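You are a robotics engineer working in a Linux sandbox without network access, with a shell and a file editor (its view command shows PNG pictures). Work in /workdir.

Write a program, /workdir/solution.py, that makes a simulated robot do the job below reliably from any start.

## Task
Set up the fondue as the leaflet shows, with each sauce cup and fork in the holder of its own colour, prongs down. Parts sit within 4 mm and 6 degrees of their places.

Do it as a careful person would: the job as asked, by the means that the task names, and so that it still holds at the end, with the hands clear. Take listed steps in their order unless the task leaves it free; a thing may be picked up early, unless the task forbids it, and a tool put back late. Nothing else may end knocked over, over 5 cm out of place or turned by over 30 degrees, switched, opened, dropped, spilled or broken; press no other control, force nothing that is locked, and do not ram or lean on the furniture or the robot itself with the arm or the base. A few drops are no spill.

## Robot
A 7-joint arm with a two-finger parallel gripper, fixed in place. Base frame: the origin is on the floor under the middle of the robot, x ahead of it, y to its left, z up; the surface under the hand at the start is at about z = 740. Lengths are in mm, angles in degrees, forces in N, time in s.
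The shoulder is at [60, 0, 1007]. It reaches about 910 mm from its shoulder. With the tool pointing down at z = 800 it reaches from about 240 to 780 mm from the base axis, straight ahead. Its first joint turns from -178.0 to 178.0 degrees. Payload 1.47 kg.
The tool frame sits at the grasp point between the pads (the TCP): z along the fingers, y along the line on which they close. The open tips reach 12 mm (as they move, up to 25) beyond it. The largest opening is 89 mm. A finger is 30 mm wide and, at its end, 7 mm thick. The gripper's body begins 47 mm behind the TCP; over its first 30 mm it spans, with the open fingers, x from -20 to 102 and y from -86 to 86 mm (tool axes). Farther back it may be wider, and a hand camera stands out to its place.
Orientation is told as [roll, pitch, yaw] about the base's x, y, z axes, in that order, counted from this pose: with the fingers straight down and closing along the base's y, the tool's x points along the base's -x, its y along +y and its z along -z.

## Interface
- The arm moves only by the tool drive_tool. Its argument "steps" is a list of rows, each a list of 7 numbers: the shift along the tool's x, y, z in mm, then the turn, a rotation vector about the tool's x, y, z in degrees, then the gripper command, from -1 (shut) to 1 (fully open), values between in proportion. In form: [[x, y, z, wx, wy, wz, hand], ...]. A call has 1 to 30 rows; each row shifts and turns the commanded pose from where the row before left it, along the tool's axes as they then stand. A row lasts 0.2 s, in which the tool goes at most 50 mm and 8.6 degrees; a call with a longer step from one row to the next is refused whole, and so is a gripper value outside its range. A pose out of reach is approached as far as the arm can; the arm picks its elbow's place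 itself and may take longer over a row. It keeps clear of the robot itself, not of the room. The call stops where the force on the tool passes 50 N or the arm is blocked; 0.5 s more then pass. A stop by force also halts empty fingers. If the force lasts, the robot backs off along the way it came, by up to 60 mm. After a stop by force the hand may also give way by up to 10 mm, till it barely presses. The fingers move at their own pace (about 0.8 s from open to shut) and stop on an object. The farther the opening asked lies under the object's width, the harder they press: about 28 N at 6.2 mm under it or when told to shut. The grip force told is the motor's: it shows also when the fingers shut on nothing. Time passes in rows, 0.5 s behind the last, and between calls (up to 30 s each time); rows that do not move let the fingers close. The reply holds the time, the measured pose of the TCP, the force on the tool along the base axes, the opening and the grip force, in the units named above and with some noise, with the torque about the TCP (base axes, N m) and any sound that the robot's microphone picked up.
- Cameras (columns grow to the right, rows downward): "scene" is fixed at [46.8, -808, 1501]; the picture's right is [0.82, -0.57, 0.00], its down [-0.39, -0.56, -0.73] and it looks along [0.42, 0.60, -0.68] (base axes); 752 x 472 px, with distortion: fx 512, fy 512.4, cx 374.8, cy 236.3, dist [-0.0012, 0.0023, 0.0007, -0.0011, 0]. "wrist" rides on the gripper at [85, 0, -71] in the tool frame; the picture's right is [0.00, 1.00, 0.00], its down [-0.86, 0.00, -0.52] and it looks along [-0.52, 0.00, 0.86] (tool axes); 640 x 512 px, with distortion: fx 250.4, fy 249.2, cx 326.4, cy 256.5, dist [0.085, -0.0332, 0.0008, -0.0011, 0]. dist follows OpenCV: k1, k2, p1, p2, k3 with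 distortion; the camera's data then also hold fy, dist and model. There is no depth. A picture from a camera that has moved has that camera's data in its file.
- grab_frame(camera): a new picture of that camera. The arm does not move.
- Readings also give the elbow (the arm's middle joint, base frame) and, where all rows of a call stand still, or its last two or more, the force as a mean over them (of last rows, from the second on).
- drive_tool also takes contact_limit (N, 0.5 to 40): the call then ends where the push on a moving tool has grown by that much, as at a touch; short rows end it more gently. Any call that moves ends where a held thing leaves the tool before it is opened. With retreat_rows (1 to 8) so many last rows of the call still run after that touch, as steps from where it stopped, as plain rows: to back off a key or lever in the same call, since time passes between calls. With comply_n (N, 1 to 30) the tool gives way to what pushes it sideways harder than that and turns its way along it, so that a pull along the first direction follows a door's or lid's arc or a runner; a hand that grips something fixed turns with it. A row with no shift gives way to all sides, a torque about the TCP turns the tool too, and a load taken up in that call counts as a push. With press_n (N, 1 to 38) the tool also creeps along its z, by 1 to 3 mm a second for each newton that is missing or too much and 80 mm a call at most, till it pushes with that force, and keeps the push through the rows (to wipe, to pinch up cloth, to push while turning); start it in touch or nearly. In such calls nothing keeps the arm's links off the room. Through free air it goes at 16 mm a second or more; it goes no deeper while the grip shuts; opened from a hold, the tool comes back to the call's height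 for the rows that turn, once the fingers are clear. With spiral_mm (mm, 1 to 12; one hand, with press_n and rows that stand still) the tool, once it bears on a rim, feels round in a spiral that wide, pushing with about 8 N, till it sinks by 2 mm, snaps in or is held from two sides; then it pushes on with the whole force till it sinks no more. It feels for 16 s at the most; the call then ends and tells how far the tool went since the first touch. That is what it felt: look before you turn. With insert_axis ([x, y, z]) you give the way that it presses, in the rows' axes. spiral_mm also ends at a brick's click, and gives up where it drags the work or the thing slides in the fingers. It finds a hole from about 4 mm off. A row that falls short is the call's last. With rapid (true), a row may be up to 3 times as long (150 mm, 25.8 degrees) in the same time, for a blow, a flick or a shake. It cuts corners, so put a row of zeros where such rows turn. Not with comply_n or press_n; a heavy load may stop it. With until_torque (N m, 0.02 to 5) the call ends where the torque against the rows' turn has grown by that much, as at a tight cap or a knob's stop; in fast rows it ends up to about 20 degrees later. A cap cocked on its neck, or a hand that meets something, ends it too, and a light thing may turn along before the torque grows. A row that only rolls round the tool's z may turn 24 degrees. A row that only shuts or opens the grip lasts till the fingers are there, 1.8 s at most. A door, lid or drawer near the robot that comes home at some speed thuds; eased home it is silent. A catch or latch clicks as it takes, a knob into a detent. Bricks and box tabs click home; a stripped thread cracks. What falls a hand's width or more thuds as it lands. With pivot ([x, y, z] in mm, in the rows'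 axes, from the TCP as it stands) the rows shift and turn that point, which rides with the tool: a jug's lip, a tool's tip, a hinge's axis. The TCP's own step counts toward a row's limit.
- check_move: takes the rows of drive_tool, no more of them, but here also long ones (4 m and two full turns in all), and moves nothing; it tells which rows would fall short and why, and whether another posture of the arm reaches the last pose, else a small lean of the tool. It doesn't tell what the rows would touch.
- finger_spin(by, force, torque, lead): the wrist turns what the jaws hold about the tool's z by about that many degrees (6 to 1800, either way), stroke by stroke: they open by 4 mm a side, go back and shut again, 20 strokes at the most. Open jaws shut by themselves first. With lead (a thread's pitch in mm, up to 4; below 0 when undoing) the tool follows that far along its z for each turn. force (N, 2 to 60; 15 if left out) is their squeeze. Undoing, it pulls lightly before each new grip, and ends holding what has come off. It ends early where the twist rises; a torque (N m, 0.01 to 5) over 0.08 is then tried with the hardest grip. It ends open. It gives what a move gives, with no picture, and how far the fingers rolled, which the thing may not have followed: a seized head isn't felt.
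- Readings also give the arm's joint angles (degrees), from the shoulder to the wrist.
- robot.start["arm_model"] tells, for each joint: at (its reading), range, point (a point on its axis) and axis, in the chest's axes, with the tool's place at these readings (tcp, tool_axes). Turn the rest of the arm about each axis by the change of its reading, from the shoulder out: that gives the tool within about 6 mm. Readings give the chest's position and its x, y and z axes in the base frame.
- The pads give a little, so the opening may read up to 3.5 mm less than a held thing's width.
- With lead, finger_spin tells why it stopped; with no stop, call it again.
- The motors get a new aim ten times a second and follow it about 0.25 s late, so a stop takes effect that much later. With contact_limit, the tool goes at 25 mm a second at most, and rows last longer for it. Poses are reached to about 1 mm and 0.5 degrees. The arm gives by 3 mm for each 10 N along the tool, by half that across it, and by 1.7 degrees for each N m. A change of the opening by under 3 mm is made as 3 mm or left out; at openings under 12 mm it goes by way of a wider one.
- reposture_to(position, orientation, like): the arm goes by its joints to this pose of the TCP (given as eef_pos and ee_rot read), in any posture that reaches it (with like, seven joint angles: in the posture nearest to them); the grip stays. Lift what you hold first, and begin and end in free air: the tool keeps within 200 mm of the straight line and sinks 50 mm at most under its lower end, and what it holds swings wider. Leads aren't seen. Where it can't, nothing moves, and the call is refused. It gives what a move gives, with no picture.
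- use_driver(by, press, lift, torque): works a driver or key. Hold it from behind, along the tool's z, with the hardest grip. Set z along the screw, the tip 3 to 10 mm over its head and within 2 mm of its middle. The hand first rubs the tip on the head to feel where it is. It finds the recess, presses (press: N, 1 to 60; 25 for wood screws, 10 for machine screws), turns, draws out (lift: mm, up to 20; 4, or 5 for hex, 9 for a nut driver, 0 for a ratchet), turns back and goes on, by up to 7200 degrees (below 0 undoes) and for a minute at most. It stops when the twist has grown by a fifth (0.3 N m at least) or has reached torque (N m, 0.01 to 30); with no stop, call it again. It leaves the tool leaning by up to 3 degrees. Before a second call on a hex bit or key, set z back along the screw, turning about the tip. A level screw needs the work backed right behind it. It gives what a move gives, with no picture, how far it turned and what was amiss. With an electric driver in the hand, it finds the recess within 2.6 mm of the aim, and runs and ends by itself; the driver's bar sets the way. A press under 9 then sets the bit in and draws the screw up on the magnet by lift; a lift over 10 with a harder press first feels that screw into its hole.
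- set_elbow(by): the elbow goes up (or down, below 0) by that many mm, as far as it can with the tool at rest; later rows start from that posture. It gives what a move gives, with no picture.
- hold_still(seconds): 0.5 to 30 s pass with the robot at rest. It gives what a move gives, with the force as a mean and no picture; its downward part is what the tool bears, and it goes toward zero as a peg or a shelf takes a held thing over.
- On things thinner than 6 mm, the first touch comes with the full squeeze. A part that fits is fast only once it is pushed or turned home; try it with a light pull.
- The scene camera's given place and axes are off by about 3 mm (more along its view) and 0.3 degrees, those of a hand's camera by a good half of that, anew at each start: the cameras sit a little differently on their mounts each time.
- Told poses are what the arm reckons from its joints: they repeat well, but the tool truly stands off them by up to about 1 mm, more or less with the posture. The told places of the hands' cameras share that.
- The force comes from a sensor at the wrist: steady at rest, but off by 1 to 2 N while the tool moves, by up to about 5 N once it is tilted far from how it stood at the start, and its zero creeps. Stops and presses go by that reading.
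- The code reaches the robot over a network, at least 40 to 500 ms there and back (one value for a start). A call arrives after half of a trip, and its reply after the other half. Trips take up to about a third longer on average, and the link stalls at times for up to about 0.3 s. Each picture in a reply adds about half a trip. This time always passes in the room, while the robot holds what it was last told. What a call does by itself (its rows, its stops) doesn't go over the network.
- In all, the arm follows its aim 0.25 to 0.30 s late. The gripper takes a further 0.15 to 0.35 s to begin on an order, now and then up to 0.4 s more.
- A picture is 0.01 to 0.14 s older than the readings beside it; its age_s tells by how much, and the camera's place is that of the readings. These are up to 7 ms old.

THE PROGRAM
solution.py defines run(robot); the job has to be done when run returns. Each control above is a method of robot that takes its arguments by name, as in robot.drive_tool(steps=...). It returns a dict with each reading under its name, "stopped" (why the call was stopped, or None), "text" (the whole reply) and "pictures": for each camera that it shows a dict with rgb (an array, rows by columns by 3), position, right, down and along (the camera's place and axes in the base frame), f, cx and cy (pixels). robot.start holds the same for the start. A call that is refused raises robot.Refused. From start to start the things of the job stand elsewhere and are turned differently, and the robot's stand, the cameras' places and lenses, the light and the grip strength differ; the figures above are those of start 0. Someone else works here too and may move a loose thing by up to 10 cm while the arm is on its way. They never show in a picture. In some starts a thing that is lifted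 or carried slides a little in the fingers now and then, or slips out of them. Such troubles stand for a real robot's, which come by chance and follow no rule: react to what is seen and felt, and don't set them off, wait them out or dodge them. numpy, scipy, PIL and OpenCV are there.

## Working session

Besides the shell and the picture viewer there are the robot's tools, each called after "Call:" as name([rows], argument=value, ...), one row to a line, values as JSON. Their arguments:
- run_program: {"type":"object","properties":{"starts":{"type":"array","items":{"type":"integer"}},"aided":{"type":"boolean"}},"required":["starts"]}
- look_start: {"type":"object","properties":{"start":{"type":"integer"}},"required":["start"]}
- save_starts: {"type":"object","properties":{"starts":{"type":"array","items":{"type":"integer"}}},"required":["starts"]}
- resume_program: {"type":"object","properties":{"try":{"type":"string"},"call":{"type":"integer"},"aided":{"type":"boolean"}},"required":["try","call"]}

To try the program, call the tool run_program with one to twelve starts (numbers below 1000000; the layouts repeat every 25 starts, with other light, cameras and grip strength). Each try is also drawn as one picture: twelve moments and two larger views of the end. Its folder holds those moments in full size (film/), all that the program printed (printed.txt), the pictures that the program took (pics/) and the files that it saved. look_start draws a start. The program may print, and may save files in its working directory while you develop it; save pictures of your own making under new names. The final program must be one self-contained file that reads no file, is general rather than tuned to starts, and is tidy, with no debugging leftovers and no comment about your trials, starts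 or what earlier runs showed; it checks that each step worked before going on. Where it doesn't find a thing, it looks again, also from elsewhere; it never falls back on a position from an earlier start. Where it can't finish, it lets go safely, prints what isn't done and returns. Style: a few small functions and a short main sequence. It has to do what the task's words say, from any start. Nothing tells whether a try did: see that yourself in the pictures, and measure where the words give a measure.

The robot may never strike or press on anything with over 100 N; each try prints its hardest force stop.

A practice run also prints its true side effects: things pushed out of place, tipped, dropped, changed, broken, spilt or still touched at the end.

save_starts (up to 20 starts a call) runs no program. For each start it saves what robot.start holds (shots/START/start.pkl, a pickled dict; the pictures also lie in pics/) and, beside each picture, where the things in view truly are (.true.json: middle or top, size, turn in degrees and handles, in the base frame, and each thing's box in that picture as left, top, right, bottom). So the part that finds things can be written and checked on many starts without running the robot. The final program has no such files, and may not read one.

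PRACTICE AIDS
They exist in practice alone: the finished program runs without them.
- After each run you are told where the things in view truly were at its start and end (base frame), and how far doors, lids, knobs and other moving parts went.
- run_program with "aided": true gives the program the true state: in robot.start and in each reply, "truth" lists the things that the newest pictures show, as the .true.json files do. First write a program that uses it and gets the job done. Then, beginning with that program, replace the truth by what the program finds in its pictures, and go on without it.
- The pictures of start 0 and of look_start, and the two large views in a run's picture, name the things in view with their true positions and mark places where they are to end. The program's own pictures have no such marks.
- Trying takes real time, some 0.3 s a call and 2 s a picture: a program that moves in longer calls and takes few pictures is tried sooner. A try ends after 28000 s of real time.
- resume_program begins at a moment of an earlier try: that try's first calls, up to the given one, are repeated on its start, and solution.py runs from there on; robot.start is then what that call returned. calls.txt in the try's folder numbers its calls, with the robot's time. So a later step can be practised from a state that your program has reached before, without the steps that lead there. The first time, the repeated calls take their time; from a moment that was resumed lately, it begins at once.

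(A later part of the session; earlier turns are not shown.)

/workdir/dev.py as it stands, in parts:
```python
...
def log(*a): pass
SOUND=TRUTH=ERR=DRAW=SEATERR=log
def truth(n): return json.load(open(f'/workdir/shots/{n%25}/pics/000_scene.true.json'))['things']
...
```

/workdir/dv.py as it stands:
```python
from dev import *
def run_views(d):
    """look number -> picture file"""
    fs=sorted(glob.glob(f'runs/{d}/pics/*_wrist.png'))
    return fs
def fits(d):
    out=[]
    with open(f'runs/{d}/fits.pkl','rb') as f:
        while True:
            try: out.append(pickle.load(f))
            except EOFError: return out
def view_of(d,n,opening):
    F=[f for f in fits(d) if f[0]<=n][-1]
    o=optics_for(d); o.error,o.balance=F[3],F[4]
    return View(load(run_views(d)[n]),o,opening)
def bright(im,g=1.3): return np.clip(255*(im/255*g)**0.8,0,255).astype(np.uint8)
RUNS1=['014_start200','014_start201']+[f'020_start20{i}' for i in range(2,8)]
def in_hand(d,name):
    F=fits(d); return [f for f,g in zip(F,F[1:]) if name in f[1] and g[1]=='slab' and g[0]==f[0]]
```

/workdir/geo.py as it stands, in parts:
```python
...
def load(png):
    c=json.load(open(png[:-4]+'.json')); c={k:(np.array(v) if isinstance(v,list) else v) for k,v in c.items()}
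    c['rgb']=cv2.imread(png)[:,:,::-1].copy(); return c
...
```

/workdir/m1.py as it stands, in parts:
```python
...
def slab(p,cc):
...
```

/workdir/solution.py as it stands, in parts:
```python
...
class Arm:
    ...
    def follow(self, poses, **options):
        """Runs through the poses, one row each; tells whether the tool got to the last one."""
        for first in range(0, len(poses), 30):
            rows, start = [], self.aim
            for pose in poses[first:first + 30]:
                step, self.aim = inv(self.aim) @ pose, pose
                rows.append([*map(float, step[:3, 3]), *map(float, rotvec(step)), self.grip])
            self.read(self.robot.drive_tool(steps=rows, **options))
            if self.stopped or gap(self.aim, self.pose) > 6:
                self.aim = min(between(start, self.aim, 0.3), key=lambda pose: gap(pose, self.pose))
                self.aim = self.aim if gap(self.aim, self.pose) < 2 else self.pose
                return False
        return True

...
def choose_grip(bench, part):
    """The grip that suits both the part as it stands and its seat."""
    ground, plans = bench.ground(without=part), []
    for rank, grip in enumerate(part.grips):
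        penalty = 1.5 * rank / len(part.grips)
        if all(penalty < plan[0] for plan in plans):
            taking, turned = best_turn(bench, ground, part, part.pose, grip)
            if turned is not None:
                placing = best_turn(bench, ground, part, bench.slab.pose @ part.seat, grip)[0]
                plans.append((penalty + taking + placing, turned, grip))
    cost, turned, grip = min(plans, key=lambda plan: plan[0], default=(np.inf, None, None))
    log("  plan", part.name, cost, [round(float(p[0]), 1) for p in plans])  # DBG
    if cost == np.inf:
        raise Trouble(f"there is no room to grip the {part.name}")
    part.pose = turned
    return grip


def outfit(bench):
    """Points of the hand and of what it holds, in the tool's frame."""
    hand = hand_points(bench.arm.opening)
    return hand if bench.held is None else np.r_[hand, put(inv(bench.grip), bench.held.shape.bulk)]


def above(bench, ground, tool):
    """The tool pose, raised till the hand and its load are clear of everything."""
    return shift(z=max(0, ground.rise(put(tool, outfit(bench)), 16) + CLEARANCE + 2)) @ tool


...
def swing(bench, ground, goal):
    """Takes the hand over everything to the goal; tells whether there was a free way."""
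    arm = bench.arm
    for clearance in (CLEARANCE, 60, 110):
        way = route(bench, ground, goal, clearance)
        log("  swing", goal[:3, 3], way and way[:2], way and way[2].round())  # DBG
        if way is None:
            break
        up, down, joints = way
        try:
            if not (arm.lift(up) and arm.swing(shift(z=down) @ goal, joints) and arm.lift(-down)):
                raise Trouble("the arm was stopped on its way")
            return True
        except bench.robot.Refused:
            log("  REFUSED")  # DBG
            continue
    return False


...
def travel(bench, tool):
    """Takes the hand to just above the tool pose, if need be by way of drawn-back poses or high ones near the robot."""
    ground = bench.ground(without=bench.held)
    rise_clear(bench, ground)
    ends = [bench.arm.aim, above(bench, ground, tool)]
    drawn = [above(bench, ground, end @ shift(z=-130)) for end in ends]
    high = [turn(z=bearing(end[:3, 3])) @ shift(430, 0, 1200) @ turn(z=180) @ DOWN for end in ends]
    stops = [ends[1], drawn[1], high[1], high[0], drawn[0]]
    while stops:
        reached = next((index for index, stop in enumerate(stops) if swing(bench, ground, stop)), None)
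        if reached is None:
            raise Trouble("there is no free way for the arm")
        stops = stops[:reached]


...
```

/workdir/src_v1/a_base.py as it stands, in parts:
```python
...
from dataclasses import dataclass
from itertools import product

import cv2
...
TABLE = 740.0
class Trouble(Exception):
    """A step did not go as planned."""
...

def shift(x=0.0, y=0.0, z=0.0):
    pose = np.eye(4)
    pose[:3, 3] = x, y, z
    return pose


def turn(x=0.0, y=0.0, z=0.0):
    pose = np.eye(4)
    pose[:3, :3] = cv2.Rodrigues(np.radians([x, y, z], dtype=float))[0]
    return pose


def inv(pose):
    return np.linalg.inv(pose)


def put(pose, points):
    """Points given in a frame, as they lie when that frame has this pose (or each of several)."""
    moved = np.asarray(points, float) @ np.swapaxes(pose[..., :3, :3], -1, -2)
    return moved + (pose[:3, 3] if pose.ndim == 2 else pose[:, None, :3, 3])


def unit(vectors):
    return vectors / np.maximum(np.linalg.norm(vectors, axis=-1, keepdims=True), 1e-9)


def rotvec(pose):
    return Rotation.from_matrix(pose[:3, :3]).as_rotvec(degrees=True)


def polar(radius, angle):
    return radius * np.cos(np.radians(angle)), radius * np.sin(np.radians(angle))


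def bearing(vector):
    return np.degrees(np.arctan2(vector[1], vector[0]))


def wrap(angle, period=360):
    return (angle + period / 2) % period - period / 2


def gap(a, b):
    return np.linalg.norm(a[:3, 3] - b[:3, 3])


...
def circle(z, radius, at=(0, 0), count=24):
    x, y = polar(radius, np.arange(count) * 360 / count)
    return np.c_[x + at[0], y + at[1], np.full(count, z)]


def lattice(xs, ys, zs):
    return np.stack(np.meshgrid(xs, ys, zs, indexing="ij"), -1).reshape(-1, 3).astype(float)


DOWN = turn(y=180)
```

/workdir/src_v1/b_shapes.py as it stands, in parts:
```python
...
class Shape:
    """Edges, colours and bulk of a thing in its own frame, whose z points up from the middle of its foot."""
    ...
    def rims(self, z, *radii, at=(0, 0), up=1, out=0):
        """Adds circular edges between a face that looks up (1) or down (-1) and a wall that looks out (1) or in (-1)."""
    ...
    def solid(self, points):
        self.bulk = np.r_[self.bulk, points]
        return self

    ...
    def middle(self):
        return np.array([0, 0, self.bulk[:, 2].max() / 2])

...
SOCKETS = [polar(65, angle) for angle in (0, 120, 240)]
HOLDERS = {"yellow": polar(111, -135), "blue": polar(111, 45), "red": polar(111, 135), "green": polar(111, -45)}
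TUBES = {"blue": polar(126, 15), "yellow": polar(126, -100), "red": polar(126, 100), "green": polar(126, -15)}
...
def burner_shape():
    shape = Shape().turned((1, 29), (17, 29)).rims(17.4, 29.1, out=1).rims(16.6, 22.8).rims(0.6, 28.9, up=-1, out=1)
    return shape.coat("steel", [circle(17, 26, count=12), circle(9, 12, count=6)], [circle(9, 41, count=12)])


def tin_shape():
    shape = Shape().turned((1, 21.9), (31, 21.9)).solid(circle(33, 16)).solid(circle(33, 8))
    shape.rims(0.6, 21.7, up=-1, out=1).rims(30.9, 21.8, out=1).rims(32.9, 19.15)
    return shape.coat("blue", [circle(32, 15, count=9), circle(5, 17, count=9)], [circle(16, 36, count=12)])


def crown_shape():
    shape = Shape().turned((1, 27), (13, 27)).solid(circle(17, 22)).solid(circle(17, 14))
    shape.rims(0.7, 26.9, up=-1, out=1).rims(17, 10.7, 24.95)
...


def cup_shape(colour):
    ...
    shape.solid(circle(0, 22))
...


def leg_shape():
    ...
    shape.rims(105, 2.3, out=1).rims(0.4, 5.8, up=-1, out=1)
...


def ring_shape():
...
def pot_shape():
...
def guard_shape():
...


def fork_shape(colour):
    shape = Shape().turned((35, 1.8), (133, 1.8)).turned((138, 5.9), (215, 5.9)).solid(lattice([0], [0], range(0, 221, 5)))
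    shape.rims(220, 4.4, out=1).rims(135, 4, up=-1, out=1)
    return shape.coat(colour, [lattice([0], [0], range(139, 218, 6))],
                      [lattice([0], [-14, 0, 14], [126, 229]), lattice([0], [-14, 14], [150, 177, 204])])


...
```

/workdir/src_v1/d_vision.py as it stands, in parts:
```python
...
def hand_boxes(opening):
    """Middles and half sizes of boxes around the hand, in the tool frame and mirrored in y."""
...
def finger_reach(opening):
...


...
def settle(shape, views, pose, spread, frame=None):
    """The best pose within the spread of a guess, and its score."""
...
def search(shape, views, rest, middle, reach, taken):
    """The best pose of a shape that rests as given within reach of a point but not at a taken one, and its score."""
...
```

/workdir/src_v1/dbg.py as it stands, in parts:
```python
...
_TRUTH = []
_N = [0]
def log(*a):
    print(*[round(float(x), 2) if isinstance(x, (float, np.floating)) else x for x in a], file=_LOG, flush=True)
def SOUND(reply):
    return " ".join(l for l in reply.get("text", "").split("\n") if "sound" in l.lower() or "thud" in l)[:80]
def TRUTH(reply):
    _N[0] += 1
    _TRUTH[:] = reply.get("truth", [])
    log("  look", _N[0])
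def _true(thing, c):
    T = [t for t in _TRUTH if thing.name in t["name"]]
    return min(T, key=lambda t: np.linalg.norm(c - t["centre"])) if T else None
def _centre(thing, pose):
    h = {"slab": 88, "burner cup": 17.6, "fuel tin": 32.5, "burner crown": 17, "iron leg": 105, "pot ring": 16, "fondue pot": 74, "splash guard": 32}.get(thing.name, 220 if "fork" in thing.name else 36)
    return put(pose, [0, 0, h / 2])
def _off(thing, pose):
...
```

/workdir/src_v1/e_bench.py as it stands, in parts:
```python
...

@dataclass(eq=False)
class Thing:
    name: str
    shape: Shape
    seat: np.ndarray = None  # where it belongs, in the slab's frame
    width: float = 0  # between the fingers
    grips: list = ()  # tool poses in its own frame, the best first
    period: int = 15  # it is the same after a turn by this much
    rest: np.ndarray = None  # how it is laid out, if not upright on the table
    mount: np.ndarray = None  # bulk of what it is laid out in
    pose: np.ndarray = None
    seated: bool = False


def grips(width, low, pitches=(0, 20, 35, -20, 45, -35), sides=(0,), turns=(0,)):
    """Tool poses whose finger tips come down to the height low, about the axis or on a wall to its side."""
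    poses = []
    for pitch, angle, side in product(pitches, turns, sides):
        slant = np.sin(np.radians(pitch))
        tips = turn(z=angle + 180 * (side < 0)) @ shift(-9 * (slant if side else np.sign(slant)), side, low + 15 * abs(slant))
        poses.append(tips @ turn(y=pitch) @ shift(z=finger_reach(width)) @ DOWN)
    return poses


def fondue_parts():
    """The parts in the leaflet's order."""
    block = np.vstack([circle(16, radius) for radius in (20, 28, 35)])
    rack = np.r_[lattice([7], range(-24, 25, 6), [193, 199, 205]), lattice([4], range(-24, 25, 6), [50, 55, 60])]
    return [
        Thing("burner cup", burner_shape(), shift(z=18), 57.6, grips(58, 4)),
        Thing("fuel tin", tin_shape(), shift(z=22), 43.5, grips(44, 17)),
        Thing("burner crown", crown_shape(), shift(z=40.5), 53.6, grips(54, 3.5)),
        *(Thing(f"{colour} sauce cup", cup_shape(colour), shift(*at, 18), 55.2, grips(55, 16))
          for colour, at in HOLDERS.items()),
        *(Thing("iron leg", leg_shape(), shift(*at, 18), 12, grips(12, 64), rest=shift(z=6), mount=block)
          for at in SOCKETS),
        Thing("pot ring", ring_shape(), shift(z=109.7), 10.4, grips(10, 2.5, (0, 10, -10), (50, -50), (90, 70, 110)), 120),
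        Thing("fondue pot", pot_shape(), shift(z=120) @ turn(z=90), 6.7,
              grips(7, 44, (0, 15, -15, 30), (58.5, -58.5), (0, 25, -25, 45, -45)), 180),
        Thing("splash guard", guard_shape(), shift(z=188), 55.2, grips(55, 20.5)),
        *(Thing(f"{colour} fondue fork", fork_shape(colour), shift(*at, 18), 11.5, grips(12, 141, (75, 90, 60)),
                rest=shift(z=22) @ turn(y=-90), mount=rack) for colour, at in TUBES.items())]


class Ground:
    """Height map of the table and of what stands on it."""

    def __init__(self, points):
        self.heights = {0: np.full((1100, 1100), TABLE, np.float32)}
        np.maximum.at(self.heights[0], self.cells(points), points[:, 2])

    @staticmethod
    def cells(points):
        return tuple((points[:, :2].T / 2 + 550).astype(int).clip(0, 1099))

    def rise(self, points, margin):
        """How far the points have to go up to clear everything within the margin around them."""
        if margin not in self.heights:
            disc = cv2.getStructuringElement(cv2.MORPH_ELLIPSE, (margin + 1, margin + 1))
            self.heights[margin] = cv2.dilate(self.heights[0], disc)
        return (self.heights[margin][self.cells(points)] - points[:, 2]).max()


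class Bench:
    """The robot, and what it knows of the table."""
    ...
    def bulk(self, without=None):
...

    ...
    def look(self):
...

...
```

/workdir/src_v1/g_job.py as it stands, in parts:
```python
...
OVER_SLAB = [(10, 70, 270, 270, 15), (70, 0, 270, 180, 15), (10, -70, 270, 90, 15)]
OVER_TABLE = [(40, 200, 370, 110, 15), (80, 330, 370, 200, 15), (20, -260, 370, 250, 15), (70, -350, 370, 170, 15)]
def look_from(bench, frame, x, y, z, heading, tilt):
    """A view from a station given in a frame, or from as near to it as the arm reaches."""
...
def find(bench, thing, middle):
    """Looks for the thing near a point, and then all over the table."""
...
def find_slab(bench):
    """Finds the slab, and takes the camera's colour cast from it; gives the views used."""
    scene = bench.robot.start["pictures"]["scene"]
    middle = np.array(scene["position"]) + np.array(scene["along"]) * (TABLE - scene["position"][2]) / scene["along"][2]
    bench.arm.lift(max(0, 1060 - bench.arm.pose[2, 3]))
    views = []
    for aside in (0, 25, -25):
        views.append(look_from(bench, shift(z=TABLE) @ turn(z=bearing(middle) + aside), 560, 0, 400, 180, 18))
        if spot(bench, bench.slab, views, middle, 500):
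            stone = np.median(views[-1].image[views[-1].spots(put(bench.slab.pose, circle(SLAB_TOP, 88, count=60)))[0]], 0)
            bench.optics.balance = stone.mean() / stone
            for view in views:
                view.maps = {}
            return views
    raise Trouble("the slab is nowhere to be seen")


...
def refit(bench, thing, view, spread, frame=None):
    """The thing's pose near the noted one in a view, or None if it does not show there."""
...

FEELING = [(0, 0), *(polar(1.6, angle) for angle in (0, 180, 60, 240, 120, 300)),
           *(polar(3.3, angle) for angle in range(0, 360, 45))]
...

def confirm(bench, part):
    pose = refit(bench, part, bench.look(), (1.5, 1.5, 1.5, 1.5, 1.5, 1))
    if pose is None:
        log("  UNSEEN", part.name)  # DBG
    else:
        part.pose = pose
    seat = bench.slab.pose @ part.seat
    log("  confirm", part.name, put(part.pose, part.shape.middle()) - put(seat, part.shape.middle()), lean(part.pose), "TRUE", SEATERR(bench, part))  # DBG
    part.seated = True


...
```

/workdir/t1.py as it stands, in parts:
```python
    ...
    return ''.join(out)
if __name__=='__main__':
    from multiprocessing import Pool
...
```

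```bash
cd /workdir && cat > src/c_arm.py <<'EOF'

# ---------------------------------------------------------------- the arm

class Chain:
    """Kinematics of the arm."""

    def __init__(self, start):
        model, chest = start["arm_model"], np.array(start["chest position"])
        self.zero = np.array(model["at"])
        self.low, self.high = np.array(model["range"]).T + [[8, 8, 8, 33, 8, 8, 15], [-8, -8, -8, -6, -8, -8, -15]]
        self.points, self.axes = np.array(model["point"]) + chest, unit(np.array(model["axis"]))
        self.tool = shift(*(chest + model["tcp"]))
        self.tool[:3, :3] = Rotation.from_matrix(np.array(model["tool_axes"]).T).as_matrix()

    def forward(self, joints):
        """The tool's pose, and a point and the direction of each joint's axis."""
        turns = Rotation.from_rotvec(self.axes * (joints - self.zero)[:, None], degrees=True).as_matrix()
        pose, points, axes = np.eye(4), np.zeros((7, 3)), np.zeros((7, 3))
        for i, (matrix, point) in enumerate(zip(turns, self.points)):
            points[i], axes[i] = put(pose, point), pose[:3, :3] @ self.axes[i]
            pose[:3, 3] += pose[:3, :3] @ (point - matrix @ point)
            pose[:3, :3] = pose[:3, :3] @ matrix
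        return pose @ self.tool, points, axes

    def solve(self, goal, joints, upright=0.0):
        """Joint angles near the given ones that reach the goal well inside their ranges, or None."""
        low, high = np.minimum(self.low, joints - 1), np.maximum(self.high, joints + 1)
        for step in range(30):
            pose, points, axes = self.forward(joints)
            error = np.r_[goal[:3, 3] - pose[:3, 3], 300 * np.radians(rotvec(goal @ inv(pose)))]
            if np.linalg.norm(error) < 1 and (abs(upright * joints[2]) < 2 or step > 20):
                return joints
            jacobian = np.r_[np.cross(axes, pose[:3, 3] - points).T, 300 * axes.T]
            inverse = jacobian.T @ np.linalg.inv(jacobian @ jacobian.T + 25 * np.eye(6))
            pull = np.radians([0, 0, -upright * joints[2] * (step < 20), 0, 0, 0, 0])
            change = np.degrees(inverse @ (error - jacobian @ pull) + pull)
            joints = np.clip(joints + change * 25 / max(25, abs(change).max()), low, high)
        return None

    def posture(self, goal):
        """Joint angles that reach the goal with the elbow up, or None."""
        azimuth = bearing(goal[:3, 3] - self.points[0])
        roll = np.clip(wrap(azimuth - bearing(goal[:3, 1]) - 90), -160, 160)
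        return self.solve(goal, np.array([azimuth, 15, 0, 100, 0, 65, roll]), 0.7)


def between(a, b, step=40.0, angle=7.5):
    """Poses on the straight way from a to b."""
    spin = rotvec(b @ inv(a))
    count = int(max(1, np.ceil(gap(a, b) / step), np.ceil(np.linalg.norm(spin) / angle)))
    poses = []
    for part in np.arange(1, count + 1) / count:
        poses.append(turn(*(spin * part)) @ a)
        poses[-1][:3, 3] = a[:3, 3] + part * (b[:3, 3] - a[:3, 3])
    return poses


class Arm:
    """Drives the tool through poses in the base frame and keeps the latest readings."""

    def __init__(self, robot):
        self.robot, self.chain, self.grip = robot, Chain(robot.start), 1.0
        self.read(robot.start)
        self.aim = self.pose

    def read(self, reply):
        self.pose = shift(*reply["eef_pos"])
        self.pose[:3, :3] = Rotation.from_euler("xyz", reply["ee_rot"], degrees=True).as_matrix() @ DOWN[:3, :3]
        self.joints, self.opening = np.array(reply["joint angles"]), reply["opening"]
        self.stopped = reply["stopped"]
        log("   read", reply["time_s"], self.pose[:3, 3], reply["ft_force"], self.opening, self.joints.round(), (self.stopped or "")[:70], SOUND(reply))  # DBG

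    def follow(self, poses, **options):
        """Runs through the poses, one row each; tells whether the tool got to the last one."""
        for first in range(0, len(poses), 30):
            rows, start = [], self.aim
            for pose in poses[first:first + 30]:
                step, self.aim = inv(self.aim) @ pose, pose
                rows.append([*map(float, step[:3, 3]), *map(float, rotvec(step)), self.grip])
            self.read(self.robot.drive_tool(steps=rows, **options))
            if self.stopped or gap(self.aim, self.pose) > 6:
                self.aim = min(between(start, self.aim, 0.3), key=lambda pose: gap(pose, self.pose))
                self.aim = self.aim if gap(self.aim, self.pose) < 2 else self.pose
                return False
        return True

    def slide(self, goal, step=30.0, **options):
        return self.follow(between(self.aim, goal, step), **options)

    def lift(self, height):
        return height == 0 or self.slide(shift(z=height) @ self.aim, 12.0 if height < 60 else 25.0)

    def swing(self, goal):
        """Goes by the joints to the goal, into the posture with the elbow up."""
        angles = Rotation.from_matrix(goal[:3, :3] @ DOWN[:3, :3]).as_euler("xyz", degrees=True)
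        like = self.chain.posture(goal)
        self.read(self.robot.reposture_to(position=goal[:3, 3].tolist(), orientation=angles.tolist(), like=like.tolist()))
        self.aim = goal if gap(goal, self.pose) < 3 else self.pose

    def set_opening(self, width):
        self.grip = float(np.clip(width / 44.5 - 1, -1, 1))
        self.follow([self.aim])
EOF
cat > src/f_plan.py <<'EOF'


# ---------------------------------------------------------------- planning

CLEARANCE = 22
BALL = np.vstack([circle(55 * np.sin(angle), 55 * np.cos(angle), count=12) for angle in (-1.1, -0.4, 0.4, 1.1)])
BENDS = [(0, 0), *product((-150, -90, -40, 40, 90, 150), (0,)), *product((-70, 0, 70), (-60, 60))]
TIMINGS = ((0, 1), (0, 0.4), (0.3, 0.7), (0.65, 1))


def balls(middles):
    return (np.array(middles)[:, None] + BALL).reshape(-1, 3)


def hand_points(opening, spacing=9):
    half = np.vstack([lattice(*(np.linspace(a, b, int((b - a) / spacing) + 2) for a, b in box)) for box in hand_boxes(opening)])
    return np.r_[half, half * [1, -1, 1], balls(lattice([0], [0], [-190, -220, -250]))]


def forearm_clear(chain, ground, joints):
    tool, pivots, _ = chain.forward(joints)
    spine = np.r_[np.linspace(pivots[3], pivots[5], 14), np.linspace(pivots[5], put(tool, [0, 0, -250]), 4)]
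    return ground.rise(balls(spine), 14) < 0


def turns(bench, ground, part, pose, grip):
    """Yields a cost and a pose for each way to turn the part that leaves room and reach for this grip, roomy ones first."""
    chain, hand, options = bench.arm.chain, hand_points(part.width + 22), []
    for angle in range(0, 360, part.period):
        turned = pose @ turn(z=angle)
        tool = turned @ grip
        crowded = [ground.rise(put(tool, hand), margin) > 0 for margin in (4, 8, 14, 24)]
        if not crowded[0]:
            twist = abs(wrap(bearing(tool[:3, 1]) - bearing(tool[:3, 3]) + 90))
            options.append((np.dot(crowded, [0, 2, 1, 0.3]) + (twist / 150) ** 2 + (1 + tool[2, 2]) * 3, turned))
    for cost, turned in sorted(options, key=first):
        joints = chain.posture(turned @ grip)
        if joints is not None and forearm_clear(chain, ground, joints):
            for lift, more in ((250, 0), (170, 0.2), (130, 0.6), (70, 1.5)):
                if chain.solve(shift(z=lift) @ turned @ grip, joints) is not None:
                    yield cost + more, turned
                    break


def choose_grip(bench, part):
    """The grip that suits both the part as it stands and its seat."""
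    ground, best = bench.ground(without=part), (np.inf, None, None)

    def best_turn(pose, grip):
        return min(islice(turns(bench, ground, part, pose, grip), 3), key=first, default=(np.inf, None))

    for rank, grip in enumerate(part.grips):
        cost = 1.5 * rank / len(part.grips)
        taking, turned = best_turn(part.pose, grip) if cost < best[0] else (np.inf, None)
        if cost + taking < best[0]:
            best = min(best, (cost + taking + best_turn(bench.slab.pose @ part.seat, grip)[0], turned, grip), key=first)
    log("  plan", part.name, best[0])  # DBG
    if best[0] == np.inf:
        raise Trouble(f"there is no room to grip the {part.name}")
    part.pose = best[1]
    return best[2]


def outfit(bench):
    """Points of the hand and of what it holds, in the tool's frame."""
    hand = hand_points(bench.arm.opening, 22)
    return hand if bench.held is None else np.r_[hand, put(inv(bench.grip), bench.held.shape.bulk[::2])]


def above(bench, ground, tool):
    """The tool pose, raised till the hand and its load are clear of everything."""
    return shift(z=max(0, ground.rise(put(tool, outfit(bench)), 16) + CLEARANCE)) @ tool


def polar_form(pose):
    """Radius and azimuth of a tool pose, its heading from that azimuth, its roll and its pitch."""
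    heading, roll, pitch = Rotation.from_matrix(pose[:3, :3] @ DOWN[:3, :3]).as_euler("ZXY", degrees=True)
    azimuth = bearing(pose[:3, 3])
    return np.array([np.hypot(*pose[:2, 3]), azimuth, (heading - azimuth) % 360, roll, pitch])


def curves(start, goal, step):
    """Yields ways of the tool from start to goal at height zero: bent to either side, and turning early, late or all along."""
    begin, change = polar_form(start), polar_form(goal) - polar_form(start)
    across, time = unit(np.cross([0, 0, 1], (goal - start)[:3, 3]))[:2], np.linspace(0, 1, 400)
    timings = [TIMINGS if abs(angle) > 20 else TIMINGS[:1] for angle in change[[2, 4]]]
    for (bow, wave), turning, tipping in product(BENDS, *timings):
        shares = [np.interp(time, timing, (0, 1)) for timing in ((0, 1), (0, 1), turning, tipping, tipping)]
        radius, azimuth, heading, roll, pitch = begin[:, None] + change[:, None] * shares
        places = np.c_[polar(radius, azimuth)] + np.outer(bow * np.sin(np.pi * time) + wave * np.sin(2 * np.pi * time), across)
        angles = np.c_[azimuth + heading, roll, pitch]
        effort = np.r_[0, np.cumsum(np.linalg.norm(np.diff(np.c_[places / step, angles / 6], axis=0), axis=1))]
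        rows = np.r_[np.searchsorted(effort, np.linspace(0, effort[-1], int(effort[-1]) + 2)[:-1]), -1]
        poses = np.tile(np.eye(4), (len(rows), 1, 1))
        poses[:, :2, 3] = places[rows]
        poses[:, :3, :3] = Rotation.from_euler("ZXY", angles[rows], degrees=True).as_matrix() @ DOWN[:3, :3]
        yield poses


def reaches(arm, ground, poses):
    """Whether the arm can follow the poses smoothly, with its forearm clear."""
    joints = arm.joints
    for pose in poses:
        before, joints = joints, arm.chain.solve(pose, joints)
        if joints is None or abs(joints - before).max() > 25 or not forearm_clear(arm.chain, ground, joints):
            return False
    log("  predict", joints.round())  # DBG
    return True


def route(bench, ground, tool):
    """Poses that take the hand to just above the tool pose, or None. A load is kept low and away from the table's edge."""
    start, goal, points, ways = bench.arm.aim, above(bench, ground, tool), outfit(bench), []
    step = 30 if bench.held is None else 20
    for poses in curves(start, goal, step):
        heights, rows = ground.rise(put(poses, points), 16) + CLEARANCE, np.arange(len(poses))
        if bench.held is None:
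            heights = np.maximum(heights, np.maximum(np.linspace(start[2, 3], goal[2, 3], len(poses)), TABLE + 130))
        poses[:, 2, 3] = (heights - step * np.maximum(abs(rows - rows[:, None]) - 1, 0)).max(1)
        risky = bench.held is not None and put(inv(bench.slab.pose), poses[:, :3, 3])[:, 0] < -140
        ways.append((np.sum((poses[:, 2, 3] - TABLE) / 30 + 8 * risky), poses))
    for _, poses in sorted(ways, key=first)[:60]:
        way = [*between(start, poses[0], 0.7 * step), *poses, *between(poses[-1], goal, 0.7 * step)]
        if reaches(bench.arm, ground, [*way, *between(goal, tool)]):
            log("  route", len(way), "top", poses[:, 2, 3].max(), goal[:3, 3], polar_form(goal))  # DBG
            return way
    return None


def unwind(bench):
    """Brings the arm into its easy posture, high over the table."""
    arm = bench.arm
    log("NOTE unwind", arm.joints)  # DBG
    arm.lift(max(0, 1100 - arm.aim[2, 3]))
    arm.swing(turn(z=bearing(arm.aim[:3, 3])) @ shift(450, 0, 1130) @ turn(z=180) @ DOWN)


def travel(bench, *tools):
    """Takes the hand to just above the first of the tool poses to which there is a free way; gives its index."""
    ground = bench.ground(without=bench.held)
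    for unwound in (False, True):
        if unwound:
            unwind(bench)
        for index, tool in enumerate(tools):
            way = route(bench, ground, tool)
            if way is not None:
                if not bench.arm.follow(way):
                    raise Trouble("the arm was stopped on its way")
                return index
    raise Trouble("there is no free way for the arm")


def rise_clear(bench):
    bench.arm.lift(above(bench, bench.ground(without=bench.held), bench.arm.aim)[2, 3] - bench.arm.aim[2, 3])
EOF
python3 - <<'EOF'
import re
p='/workdir/src/a_base.py'; s=open(p).read()
s=s.replace("from itertools import product\n","from itertools import islice, product\n")
s=s.replace('''def shift(x=0.0''','''def first(items):
    return items[0]


def shift(x=0.0''',1)
s=s.rstrip('\n')+'\n'
open(p,'w').write(s)
p='/workdir/src/c_arm.py'; s=open(p).read()
s=s.replace("for first in range(0, len(poses), 30):","for done in range(0, len(poses), 30):").replace("poses[first:first + 30]","poses[done:done + 30]")
open(p,'w').write(s)
p='/workdir/src/e_bench.py'; s=open(p).read()
s=s.replace("return tuple((points[:, :2].T / 2 + 550).astype(int).clip(0, 1099))","return tuple(np.moveaxis(points[..., :2] / 2 + 550, -1, 0).astype(int).clip(0, 1099))")
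s=s.replace("(self.heights[margin][self.cells(points)] - points[:, 2]).max()","(self.heights[margin][self.cells(points)] - points[..., 2]).max(-1)")
open(p,'w').write(s)
EOF
cat > t4.py <<'EOF'
from dev import *
import dev
LEAF={1:(259,19,6),3:(274,-81,-3),5:(242,-2,5),6:(203,-26,-1),10:(275,-49,-4),11:(271,25,-4),14:(261,-28,3),17:(296,-90,-4),18:(270,25,-3),19:(267,8,7),21:(236,-11,-1),23:(304,-109,-3)}
class FakeArm(Arm):
    def follow(s,poses,**o):
        for p in poses:
            assert gap(p,s.aim)<49 and np.linalg.norm(rotvec(inv(s.aim)@p))<8.5,(gap(p,s.aim),rotvec(inv(s.aim)@p))
            s.aim=s.pose=p; q=s.chain.solve(s.pose,s.joints)
            if q is None: s.notes.append('IKFAIL'); return False
            s.joints=q
        s.rows+=len(poses); s.top=max(s.top,max(p[2,3] for p in poses))
        s.opening=max((s.grip+1)*44.5,s.w); return True
    def swing(s,goal): s.aim=s.pose=goal; s.joints=s.chain.posture(goal); s.notes.append('UNW'); return True
def world(n):
    class R: start=pickle.load(open(f'shots/{n}/start.pkl','rb')); Refused=KeyError
    b=Bench(R); b.arm=FakeArm(R); b.arm.notes=[]; b.arm.w=0; b.arm.rows=0; b.arm.top=0; T=truth(n)
    S=b.slab.pose=shift(*T[0]['centre'][:2],740)@turn(z=T[0]['yaw']+90)
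    u,v,a=LEAF.get(n,(235,-20,0) if n not in (4,8) else (250,-90,0)); b.others[0].pose=S@shift(u,v)@turn(z=a)
    used=set(); F={t['name']:t for t in T if 'fork' in t['name']}
    for p in b.parts:
        if 'fork' in p.name:
            c0,c1=[np.array(F[k+' fondue fork']['centre']) for k in('blue','yellow')]; c=c0+(c1-c0)*['blue','yellow','red','green'].index(p.name.split()[0])
            p.pose=shift(*c)@turn(z=F['blue fondue fork']['yaw']+90)@shift(x=110)@turn(y=-90)
        else:
            i=next(i for i,t in enumerate(T) if t['name']==p.name and i not in used); used.add(i); t=T[i]
            p.pose=shift(*t['centre'][:2],t['foot_top_z'][0])@turn(z=t['yaw']+90*('pot' not in p.name or 'ring' in p.name))@shift(x=-10.5*('ring' in p.name))
        if p.mount is not None: b.fixed=np.r_[b.fixed,put(p.pose,p.mount)]
    return b
def job(n):
    b=world(n); a=b.arm; out=f'{n}:'; t0=time.time(); b.look=lambda:None
    unwind(b); a.notes=[]
    try:
        for st in OVER_TABLE+OVER_SLAB: look_from(b,b.slab.pose,*st)
    except Trouble as e: out+=' SURVEY '+str(e)
    out+=str(a.notes)
    for p in b.parts:
        a.notes=[]
        try:
            g=choose_grip(b,p); a.w=0; a.set_opening(p.width+22); travel(b,p.pose@g); a.slide(p.pose@g); a.w=p.width; a.set_opening(0); b.held,b.grip=p,g
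            opts=sorted(turns(b,b.ground(p),p,b.slab.pose@p.seat,g),key=first)[:6]; a.top=0
            i=travel(b,*(s@g for c,s in opts)); a.slide(opts[i][1]@g); q=a.joints
            p.pose=b.slab.pose@p.seat; b.held=None; a.w=0; a.set_opening(p.width+18); top=a.top; rise_clear(b)
            k=[i for i,x in enumerate(p.grips) if x is g][0]
            if k>1 or i or opts[i][0]>1.5+2*('fork' in p.name) or a.notes or abs(q[2])>25 or (len(sys.argv)>1): out+=f' {p.name[:3]}{p.name[-2:]} g{k} t{i} {opts[i][0]:.1f} {a.notes or ""} top{top:.0f} j3={q[2]:.0f};'
        except Trouble as e: out+=f' !!{p.name[:9]} {str(e)[9:20]} {b.held is not None};'; b.held=None
        p.pose=b.slab.pose@p.seat
    return out+f' rows={a.rows} t={time.time()-t0:.0f}'
if __name__=='__main__':
    from multiprocessing import Pool
    cv2.setNumThreads(0)
    for r in Pool(2).imap(job,[int(x) for x in sys.argv[1:]] or range(25)): print(r,flush=True)
EOF
export OMP_NUM_THREADS=1; python3 t4.py 0 1
```

```text
0:[] burup g0 t0 1.3  top825 j3=4; fuein g0 t0 0.0  top836 j3=5; burwn g0 t0 0.3  top841 j3=7; yelup g0 t0 0.0  top835 j3=-1; bluup g1 t0 0.2  top872 j3=-11; redup g0 t0 0.0  top863 j3=-10; greup g0 t0 0.0  top849 j3=-17; iroeg g0 t0 0.0  top938 j3=-22; iroeg g1 t0 0.2  top912 j3=-51; iroeg g1 t0 0.2  top894 j3=-116; potng g0 t0 0.1  top909 j3=-79; fonot g2 t0 0.1  top955 j3=-109; splrd g1 t0 0.2  top1001 j3=-123; blurk g0 t0 2.6  top1012 j3=-83; yelrk g0 t0 2.5  top1012 j3=-45; redrk g0 t0 2.5  top1049 j3=-81; grerk g0 t0 2.6  top1012 j3=9; rows=1262 t=10
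1:[] burup g1 t0 0.5  top829 j3=75; fuein g0 t0 0.0  top836 j3=76; burwn g0 t0 0.3  top841 j3=75; yelup g0 t0 0.0  top835 j3=95; bluup g0 t0 0.0  top857 j3=64; redup g1 t0 0.2  top864 j3=100; greup g0 t0 0.0  top826 j3=73; iroeg g0 t0 0.0  top904 j3=79; iroeg g0 t0 0.0  top908 j3=97; iroeg g0 t0 0.0  top890 j3=96; potng g0 t0 0.1  top909 j3=76; fonot g2 t0 0.2  top955 j3=44; splrd g1 t0 0.2  top1001 j3=126; blurk g0 t0 2.6  top1012 j3=32; yelrk g0 t0 2.5  top1012 j3=85; redrk g0 t0 2.5  top1028 j3=31; grerk g0 t0 2.6  top1012 j3=59; rows=1251 t=11
```

```bash
cd /workdir && cat > t7.py <<'EOF'
from dv import *
import re
def shape2(colour,extra):
    s=fork_shape(colour)
    if extra>=1: s.rims(138.5,5.9,up=-1,out=1)
    if extra>=2: s.turned((195,5.9),(217,5.9))
    return s
rows=[]
for d in RUNS1:
    L=open(f'runs/{d}/log.txt').read().split('\n')
    for f in in_hand(d,'fork'):
        n,name,pose=f[:3]
        i=next(i for i,l in enumerate(L) if l==f'  look {n}')
        m=re.search(r'moved \[(.*?)\] \[(.*?)\]( err \[(.*?)\] tilt .*/(.*))?',L[i+1]); g=lambda t:np.array([float(x) for x in t.split()])
        v=view_of(d,n,11.5)
        prior=turn(*-g(m.group(2)))@pose; prior[:3,3]=pose[:3,3]-g(m.group(1))
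        true=put(pose,[0,0,110])-g(m.group(4)) if m.group(4) else None
        out=f'{d[-3:]} {name[:3]} tilt {m.group(5)}'
        for extra in (0,1,2):
            s=shape2(name.split()[0],extra)
            p,sc=settle(s,[v],prior,np.array([2.5,0.5,1.5,0.3,4,0.3]),v.tool@shift(z=12))
            R=v.tool[:3,:3].T
            out+=f' | {sc:.2f} pitch {(R@rotvec(p@inv(prior)))[1]:5.1f} tip {(R@(p-prior)[:3,3]).round(1)}'+(f' e{(R@(put(p,[0,0,110])-true))[2]:.1f}' if true is not None else '')
        print(out,flush=True)
EOF
export OMP_NUM_THREADS=1; python3 t7.py | sed 's/  */ /g'
```

```text
200 blu tilt 0 | 0.27 pitch -0.2 tip [-0.1 -0.1 -1. ] e-1.2 | 0.26 pitch 0.0 tip [ 0.2 -0.1 -0.3] e-1.0 | 0.27 pitch -0.1 tip [-0. -0.1 -0.4] e-0.9
200 red tilt None | 0.26 pitch -0.3 tip [-0.3 -0.4 -1.7] | 0.27 pitch 0.1 tip [ 0. -0.5 0.1] | 0.27 pitch 0.2 tip [ 0.2 -0.5 0.2]
200 gre tilt None | 0.27 pitch 1.3 tip [1. 0.1 4. ] | 0.26 pitch 1.3 tip [1. 0.2 4.1] | 0.28 pitch 1.4 tip [1.1 0.1 4.3]
201 blu tilt 0 | 0.25 pitch -0.2 tip [-0. 0. -0.6] e-2.5 | 0.24 pitch 0.1 tip [0.3 0.2 0.4] e-2.0 | 0.25 pitch 0.0 tip [0.2 0. 0.3] e-2.0
201 red tilt None | 0.25 pitch 0.1 tip [-2.4 0.3 0.3] | 0.25 pitch 0.4 tip [-2. 0.3 1.1] | 0.25 pitch 0.3 tip [-2.3 0.3 0.9]
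201 gre tilt None | 0.28 pitch 0.2 tip [0.2 0.4 0.1] | 0.28 pitch 0.3 tip [0.3 0.4 0.6] | 0.29 pitch 0.3 tip [0.2 0.4 0.5]
202 blu tilt 0 | 0.28 pitch -0.4 tip [-1.4 -1.1 -1.2] e-0.3 | 0.25 pitch -0.6 tip [-1.8 -1. -1. ] e0.2 | 0.25 pitch -0.2 tip [-1.1 -1.1 -0.4] e0.1
202 yel tilt 0 | 0.29 pitch -0.3 tip [-0.8 -1.4 -1.2] e-2.3 | 0.28 pitch -0.3 tip [-0.8 -1.5 -1. ] e-2.1 | 0.29 pitch -0.4 tip [-1.1 -1.2 -1.2] e-2.0
202 red tilt None | 0.25 pitch -0.3 tip [-1. 0.5 -0.9] | 0.23 pitch 0.0 tip [-0.8 0.5 0.5] | 0.23 pitch -0.1 tip [-0.8 0.5 -0.3]
202 gre tilt None | 0.24 pitch -0.2 tip [-1.3 -0.4 -0.4] | 0.23 pitch -0.3 tip [-1.5 -0.5 -0.3] | 0.26 pitch -0.3 tip [-1.5 -0.5 -0.4]
203 blu tilt 0 | 0.31 pitch -0.7 tip [-1.4 0.1 -1.7] e-1.8 | 0.29 pitch -0.5 tip [-1.2 0.1 -0.9] e-1.4 | 0.31 pitch -0.4 tip [-1.1 0.1 -0.7] e-1.3
203 yel tilt 6 | 0.37 pitch -4.6 tip [ -1.3 0.4 -10.1] e-2.3 | 0.36 pitch -4.4 tip [-1.2 0.4 -9.1] e-1.7 | 0.38 pitch -4.8 tip [-1.7 0.5 -9.7] e-1.5
203 yel tilt 6 | 0.30 pitch 0.3 tip [0.3 0.1 1.2] e0.9 | 0.31 pitch 0.8 tip [0.6 0.2 3. ] e2.0 | 0.32 pitch 0.5 tip [0.3 0.2 2.7] e2.0
203 red tilt None | 0.32 pitch -2.8 tip [-2.3 0.1 -6.9] | 0.32 pitch -2.6 tip [-2.1 0.1 -6.6] | 0.33 pitch -2.7 tip [-2.2 0.1 -6.7]
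203 red tilt None | 0.28 pitch -3.1 tip [-3.6 0.2 -8.6] | 0.28 pitch -3.0 tip [-3.4 0.3 -8.6] | 0.29 pitch -3.0 tip [-3.3 0.2 -8.6]
203 red tilt None | 0.27 pitch -3.5 tip [ -3.8 0.1 -10.4] | 0.27 pitch -3.5 tip [ -3.8 0.1 -10.6] | 0.29 pitch -3.3 tip [ -3.6 0. -10.2]
203 red tilt None | 0.29 pitch -3.7 tip [ -3.8 -0. -11.6] | 0.29 pitch -3.3 tip [ -3.2 0.1 -11.2] | 0.31 pitch -3.4 tip [ -3.5 0. -11.3]
203 gre tilt None | 0.28 pitch 0.6 tip [-1.1 0.6 2.6] | 0.30 pitch -0.1 tip [-1.8 0.4 0. ] | 0.32 pitch -0.1 tip [-1.9 0.4 0.1]
204 blu tilt 0 | 0.27 pitch 0.0 tip [ 0.8 -0.9 -0.2] e-1.5 | 0.24 pitch 0.2 tip [ 0.9 -1. 0.8] e-0.8 | 0.26 pitch 0.2 tip [ 0.9 -1. 0.7] e-0.9
204 yel tilt 0 | 0.39 pitch 0.1 tip [ 0.8 0.4 -0.2] e-0.3 | 0.37 pitch 0.2 tip [0.9 0.3 0.5] e0.2 | 0.40 pitch 0.4 tip [1.2 0.4 0.7] e0.1
204 red tilt None | 0.34 pitch -0.3 tip [-0. -0. -1.] | 0.30 pitch 0.1 tip [ 0.4 -0. 0.3] | 0.31 pitch 0.0 tip [ 0.2 -0. 0.3]
204 gre tilt None | 0.33 pitch 0.2 tip [ 0.3 1.2 -0.6] | 0.33 pitch 0.4 tip [0.5 1.2 0.3] | 0.33 pitch 0.3 tip [ 0.4 1.1 -0.1]
205 blu tilt 0 | 0.22 pitch -0.4 tip [-0.8 0.8 -1.3] e-1.5 | 0.22 pitch -0.2 tip [-0.7 0.8 -0.6] e-1.1 | 0.24 pitch -0.4 tip [-0.9 0.8 -0.8] e-1.1
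205 yel tilt 0 | 0.36 pitch -0.3 tip [-0.6 0.8 -2. ] e-0.6 | 0.33 pitch -0.2 tip [-0.6 0.8 -1.4] e-0.2 | 0.35 pitch -0.1 tip [-0.4 0.8 -1.3] e-0.3
205 red tilt None | 0.23 pitch -0.1 tip [-0.8 0.8 -1.2] | 0.23 pitch -0.2 tip [-1. 0.8 -1. ] | 0.24 pitch -0.4 tip [-1.3 0.8 -1.5]
205 gre tilt None | 0.27 pitch -0.1 tip [-0.7 -0.5 -1.2] | 0.26 pitch -0.1 tip [-0.8 -0.5 -0.9] | 0.27 pitch -0.0 tip [-0.8 -0.4 -0.5]
206 blu tilt 0 | 0.29 pitch 0.1 tip [-0. 0.9 0. ] e0.1 | 0.29 pitch -0.1 tip [-0.2 0.9 -0.1] e0.2 | 0.31 pitch 0.0 tip [-0.1 0.9 -0. ] e0.2
206 yel tilt 0 | 0.27 pitch 0.1 tip [-0.6 0.1 -0.5] e-0.8 | 0.27 pitch 0.2 tip [-0.4 0.1 0.3] e-0.4 | 0.27 pitch 0.3 tip [-0.2 0.1 0.2] e-0.6
206 red tilt None | 0.24 pitch -0.4 tip [-1.1 1.3 -1.8] | 0.25 pitch -0.3 tip [-0.9 1.2 -1.7] | 0.26 pitch -0.3 tip [-0.9 1.2 -1.7]
206 gre tilt None | 0.26 pitch -0.1 tip [-0.7 0.4 -1. ] | 0.24 pitch -0.0 tip [-0.7 0.3 -0.5] | 0.25 pitch 0.1 tip [-0.6 0.4 -0.3]
207 blu tilt 0 | 0.30 pitch -0.4 tip [-0.5 -1.9 -1.3] e0.0 | 0.29 pitch -0.4 tip [-0.5 -1.9 -1.2] e0.0 | 0.30 pitch -0.4 tip [-0.5 -1.9 -1.2] e0.0
207 yel tilt 0 | 0.35 pitch -0.4 tip [-0.8 0.4 -2.4] e-2.2 | 0.34 pitch -0.1 tip [-0.4 0.5 -1.7] e-1.9 | 0.35 pitch 0.0 tip [-0.4 0.5 -1. ] e-1.5
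207 red tilt None | 0.29 pitch -4.2 tip [ 1.1 -0.7 -9.6] | 0.37 pitch -9.4 tip [ 2.3 -0.4 -26.4] | 0.39 pitch -9.5 tip [ 2.5 -0.4 -26.8]
207 gre tilt None | 0.34 pitch -0.1 tip [ 0.1 0.7 -0.4] | 0.34 pitch -0.1 tip [ 0.1 0.8 -0.5] | 0.34 pitch -0.4 tip [-0. 0.8 -1. ]
```

```bash
cd /workdir && python3 - <<'EOF'
p='/workdir/src/b_shapes.py'; s=open(p).read()
s=s.replace('''    shape = Shape().turned((35, 1.8), (133, 1.8)).turned((138, 5.9), (215, 5.9)).solid(lattice([0], [0], range(0, 221, 5)))
    shape.rims(220, 4.4, out=1).rims(135, 4, up=-1, out=1)
''','''    shape = Shape().turned((35, 1.8), (133, 1.8)).turned((138, 5.9), (215, 5.9)).turned((195, 5.9), (217, 5.9))
    shape.rims(220, 4.4, out=1).rims(138.5, 5.9, up=-1, out=1).rims(135, 4, up=-1, out=1).solid(lattice([0], [0], range(0, 35, 4)))
''')
open(p,'w').write(s)
p='/workdir/src/e_bench.py'; s=open(p).read()
a=s.index('@dataclass'); b=s.index('class Ground')
s=s[:a]+'''@dataclass(eq=False)
class Thing:
    name: str
    shape: Shape
    seat: np.ndarray = None  # where it belongs, in the slab's frame
    depth: float = 0  # it is in its seat when it stops less than this above it
    width: float = 0  # between the fingers
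    grips: list = ()  # tool poses in its own frame, the best first
    period: int = 15  # it is the same after a turn by this much
    play: tuple = (2.5, 0.7, 3.5, 1.5, 3, 1.5)  # how it may shift and turn in the fingers
    rest: np.ndarray = None  # how it is laid out, if not upright on the table
    mount: np.ndarray = None  # bulk of what it is laid out in
    pose: np.ndarray = None
    seated: bool = False


def grips(width, low, pitches=(0, 20, 35, -20, 45, -35), sides=(0,), turns=(0,)):
    """Tool poses whose finger tips come down to the height low, about the axis or on a wall to its side."""
    poses = []
    for pitch, angle, side in product(pitches, turns, sides):
        slant = np.sin(np.radians(pitch))
        tips = turn(z=angle + 180 * (side < 0)) @ shift(-9 * (slant if side else np.sign(slant)), side, low + 15 * abs(slant))
        poses.append(tips @ turn(y=pitch) @ shift(z=finger_reach(width)) @ DOWN)
    return poses


def cross_grips(width, heights, pitches, depth):
    """Tool poses across the axis at the given heights, with the fingers' corners reaching past it by the depth."""
    return [shift(np.sign(pitch) * (15 * abs(np.cos(np.radians(pitch))) - depth), 0, height)
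            @ turn(y=pitch) @ shift(z=finger_reach(width)) @ DOWN for height, pitch in product(heights, pitches)]


def fondue_parts():
    """The parts in the leaflet's order."""
    block = np.vstack([circle(16, radius) for radius in (20, 28, 35)])
    across = range(-24, 25, 6)
    rack = np.r_[lattice([7], across, [193, 199, 205]), lattice([4], across, [50, 55, 60]),
                 lattice([-13.6], across, range(14, 207, 6))]
    return [
        Thing("burner cup", burner_shape(), shift(z=18), 2, 57.6, grips(58, 4)),
        Thing("fuel tin", tin_shape(), shift(z=22), 4, 43.5, grips(44, 17)),
        Thing("burner crown", crown_shape(), shift(z=40.5), 3.5, 53.6, grips(54, 3.5)),
        *(Thing(f"{colour} sauce cup", cup_shape(colour), shift(*at, 18), 2.2, 55.2, grips(55, 16))
          for colour, at in HOLDERS.items()),
        *(Thing("iron leg", leg_shape(), shift(*at, 18), 8, 12, grips(12, 64), play=(0.7, 0.3, 3, 0.2, 0.3, 0.2),
                rest=shift(z=6), mount=block) for at in SOCKETS),
        Thing("pot ring", ring_shape(), shift(z=109.7), 3.5, 10.4, grips(10, 2.5, (0, 10, -10), (50, -50), (90, 70, 110)), 120),
        Thing("fondue pot", pot_shape(), shift(z=120) @ turn(z=90), 2.7, 6.7,
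              grips(7, 44, (0, 15, -15, 30), (58.5, -58.5), (0, 25, -25, 45, -45)), 180),
        Thing("splash guard", guard_shape(), shift(z=188), 2.7, 55.2, grips(55, 20.5)),
        *(Thing(f"{colour} fondue fork", fork_shape(colour), shift(*at, 18), 8, 11.5, cross_grips(12, [157], (75, 90, 60), 11),
                play=(2.5, 0.5, 1.5, 0.3, 4, 0.3), rest=shift(z=22) @ turn(y=-90), mount=rack) for colour, at in TUBES.items())]


'''+s[b:]
open(p,'w').write(s)

p='/workdir/src/g_job.py'; s=open(p).read()
s=s.replace("    bench.arm.lift(max(0, 1060 - bench.arm.pose[2, 3]))\n","    unwind(bench)\n")
a=s.index('FEELING = '); 
s=s[:a]+'''FEELING = [(0, 0), *(polar(1.7, angle) for angle in (0, 180, 60, 240, 120, 300)),
           *(polar(3.4, angle) for angle in (0, 180, 45, 225, 135, 315, 90, 270)), (5.5, 0), (-5.5, 0)]


def approach(bench, part):
    """Brings the open hand over the part, as last seen from there; gives the grip."""
    for _ in range(5):
        grip = choose_grip(bench, part)
        planned = part.pose
        bench.arm.set_opening(part.width + 22)
        travel(bench, planned @ grip)
        view = bench.look()
        pose = refit(bench, part, view, (3, 3, 0.7, 0, 0, 3 if part.period > 15 or part.rest is not None else 0))
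        if pose is None:
            find(bench, part, put(planned, part.shape.middle()))
            continue
        part.pose = pose
        if gap(planned @ grip, pose @ grip) < 6:
            return grip
    raise Trouble(f"the {part.name} does not stay in sight")


def lower(arm, tool, beyond=0):
    """Goes level to above the tool pose, then down to it or beyond till a touch; gives the height left above it."""
    arm.slide(shift(z=arm.aim[2, 3] - tool[2, 3]) @ tool)
    arm.slide(shift(z=-beyond) @ tool, 3 if beyond else 5, contact_limit=4 if beyond else 5)
    return arm.pose[2, 3] - tool[2, 3]


def pick(bench, part):
    arm = bench.arm
    grip = approach(bench, part)
    if lower(arm, part.pose @ grip) > 2.5:
        raise Trouble(f"the fingers met something beside the {part.name}")
    arm.set_opening(0)
    bench.held, bench.grip, part.seated = part, inv(part.pose) @ arm.pose, False
    check_hold(bench)


def check_hold(bench):
    if abs(bench.arm.opening - bench.held.width) > 3:
        raise Trouble(f"the {bench.held.name} is not in the fingers")


def measure(bench):
    """Sees how the held part lies in the fingers; gives the small shift with which the slab shows from here."""
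    part, view = bench.held, bench.look()
    part.pose = view.tool @ inv(bench.grip)
    for _ in range(3):
        before, pose = part.pose, refit(bench, part, view, part.play, view.tool @ shift(z=12))
        part.pose = before if pose is None else pose
        if gap(before, part.pose) < 4:
            break
    bench.grip = inv(part.pose) @ view.tool
    pose = refit(bench, bench.slab, view, (1.2, 1.2, 0.5, 0, 0, 0.3))
    return np.eye(4) if pose is None else pose @ inv(bench.slab.pose)


def insert(bench, part):
    """Carries the held part to its seat and feels it in."""
    arm, ground = bench.arm, bench.ground(without=part)
    seats = [seat for _, seat in sorted(turns(bench, ground, part, bench.slab.pose @ part.seat, bench.grip), key=first)[:6]]
    seat = seats[travel(bench, *(seat @ bench.grip for seat in seats))]
    for count, offset in enumerate(FEELING):
        check_hold(bench)
        if count % 4 < 2:
            drift = measure(bench)
        tool = drift @ seat @ bench.grip
        height = lower(arm, shift(*polar(np.hypot(*offset), bearing(offset) + bearing(tool[:3, 1]) + 90)) @ tool, part.depth + 3)
        log("  feel", part.name, count, bool(arm.stopped), height)  # DBG
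        check_hold(bench)
        if arm.stopped and height < part.depth:
            return
        arm.lift(7) if arm.stopped else rise_clear(bench)
    raise Trouble(f"the {part.name} does not go into its seat")


def release(bench):
    """Opens the fingers and takes the hand up, clear of everything."""
    arm, part = bench.arm, bench.held
    part.pose, bench.held = arm.pose @ inv(bench.grip), None
    arm.set_opening(part.width + 18)
    rise_clear(bench)


'''+s[s.index('def confirm'):]
open(p,'w').write(s)
p='/workdir/src/f_plan.py'; s=open(p).read()
s=s.replace('''        if unwound:
            unwind(bench)
''','''        if unwound:
            rise_clear(bench)
            unwind(bench)
''')
open(p,'w').write(s)
p='/workdir/src/dbg.py'; s=open(p).read()
s=s.replace('''    log("  look", _N[0])
''','''    log("  look", _N[0])
    for t in _TRUTH:
        if "leg" in t["name"]: continue
        old = _LAST.get(t["name"])
        if old is not None and np.linalg.norm(np.subtract(old, t["centre"])) > 2.5 and _CUR[0] not in t["name"] and _CUR[1] not in t["name"]: log("NOTE moved", t["name"], old, t["centre"])
        _LAST[t["name"]] = t["centre"]
''').replace('_N = [0]\n','_N = [0]\n_LAST = {}\n_CUR = ["-", "-"]\n').replace('''def log(*a):
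''','''def log(*a):
    if a[0] == "PART": _CUR[:] = a[1], _CUR[0]
''')
open(p,'w').write(s)
EOF
./build.sh
```

```text
1114 solution.py
```

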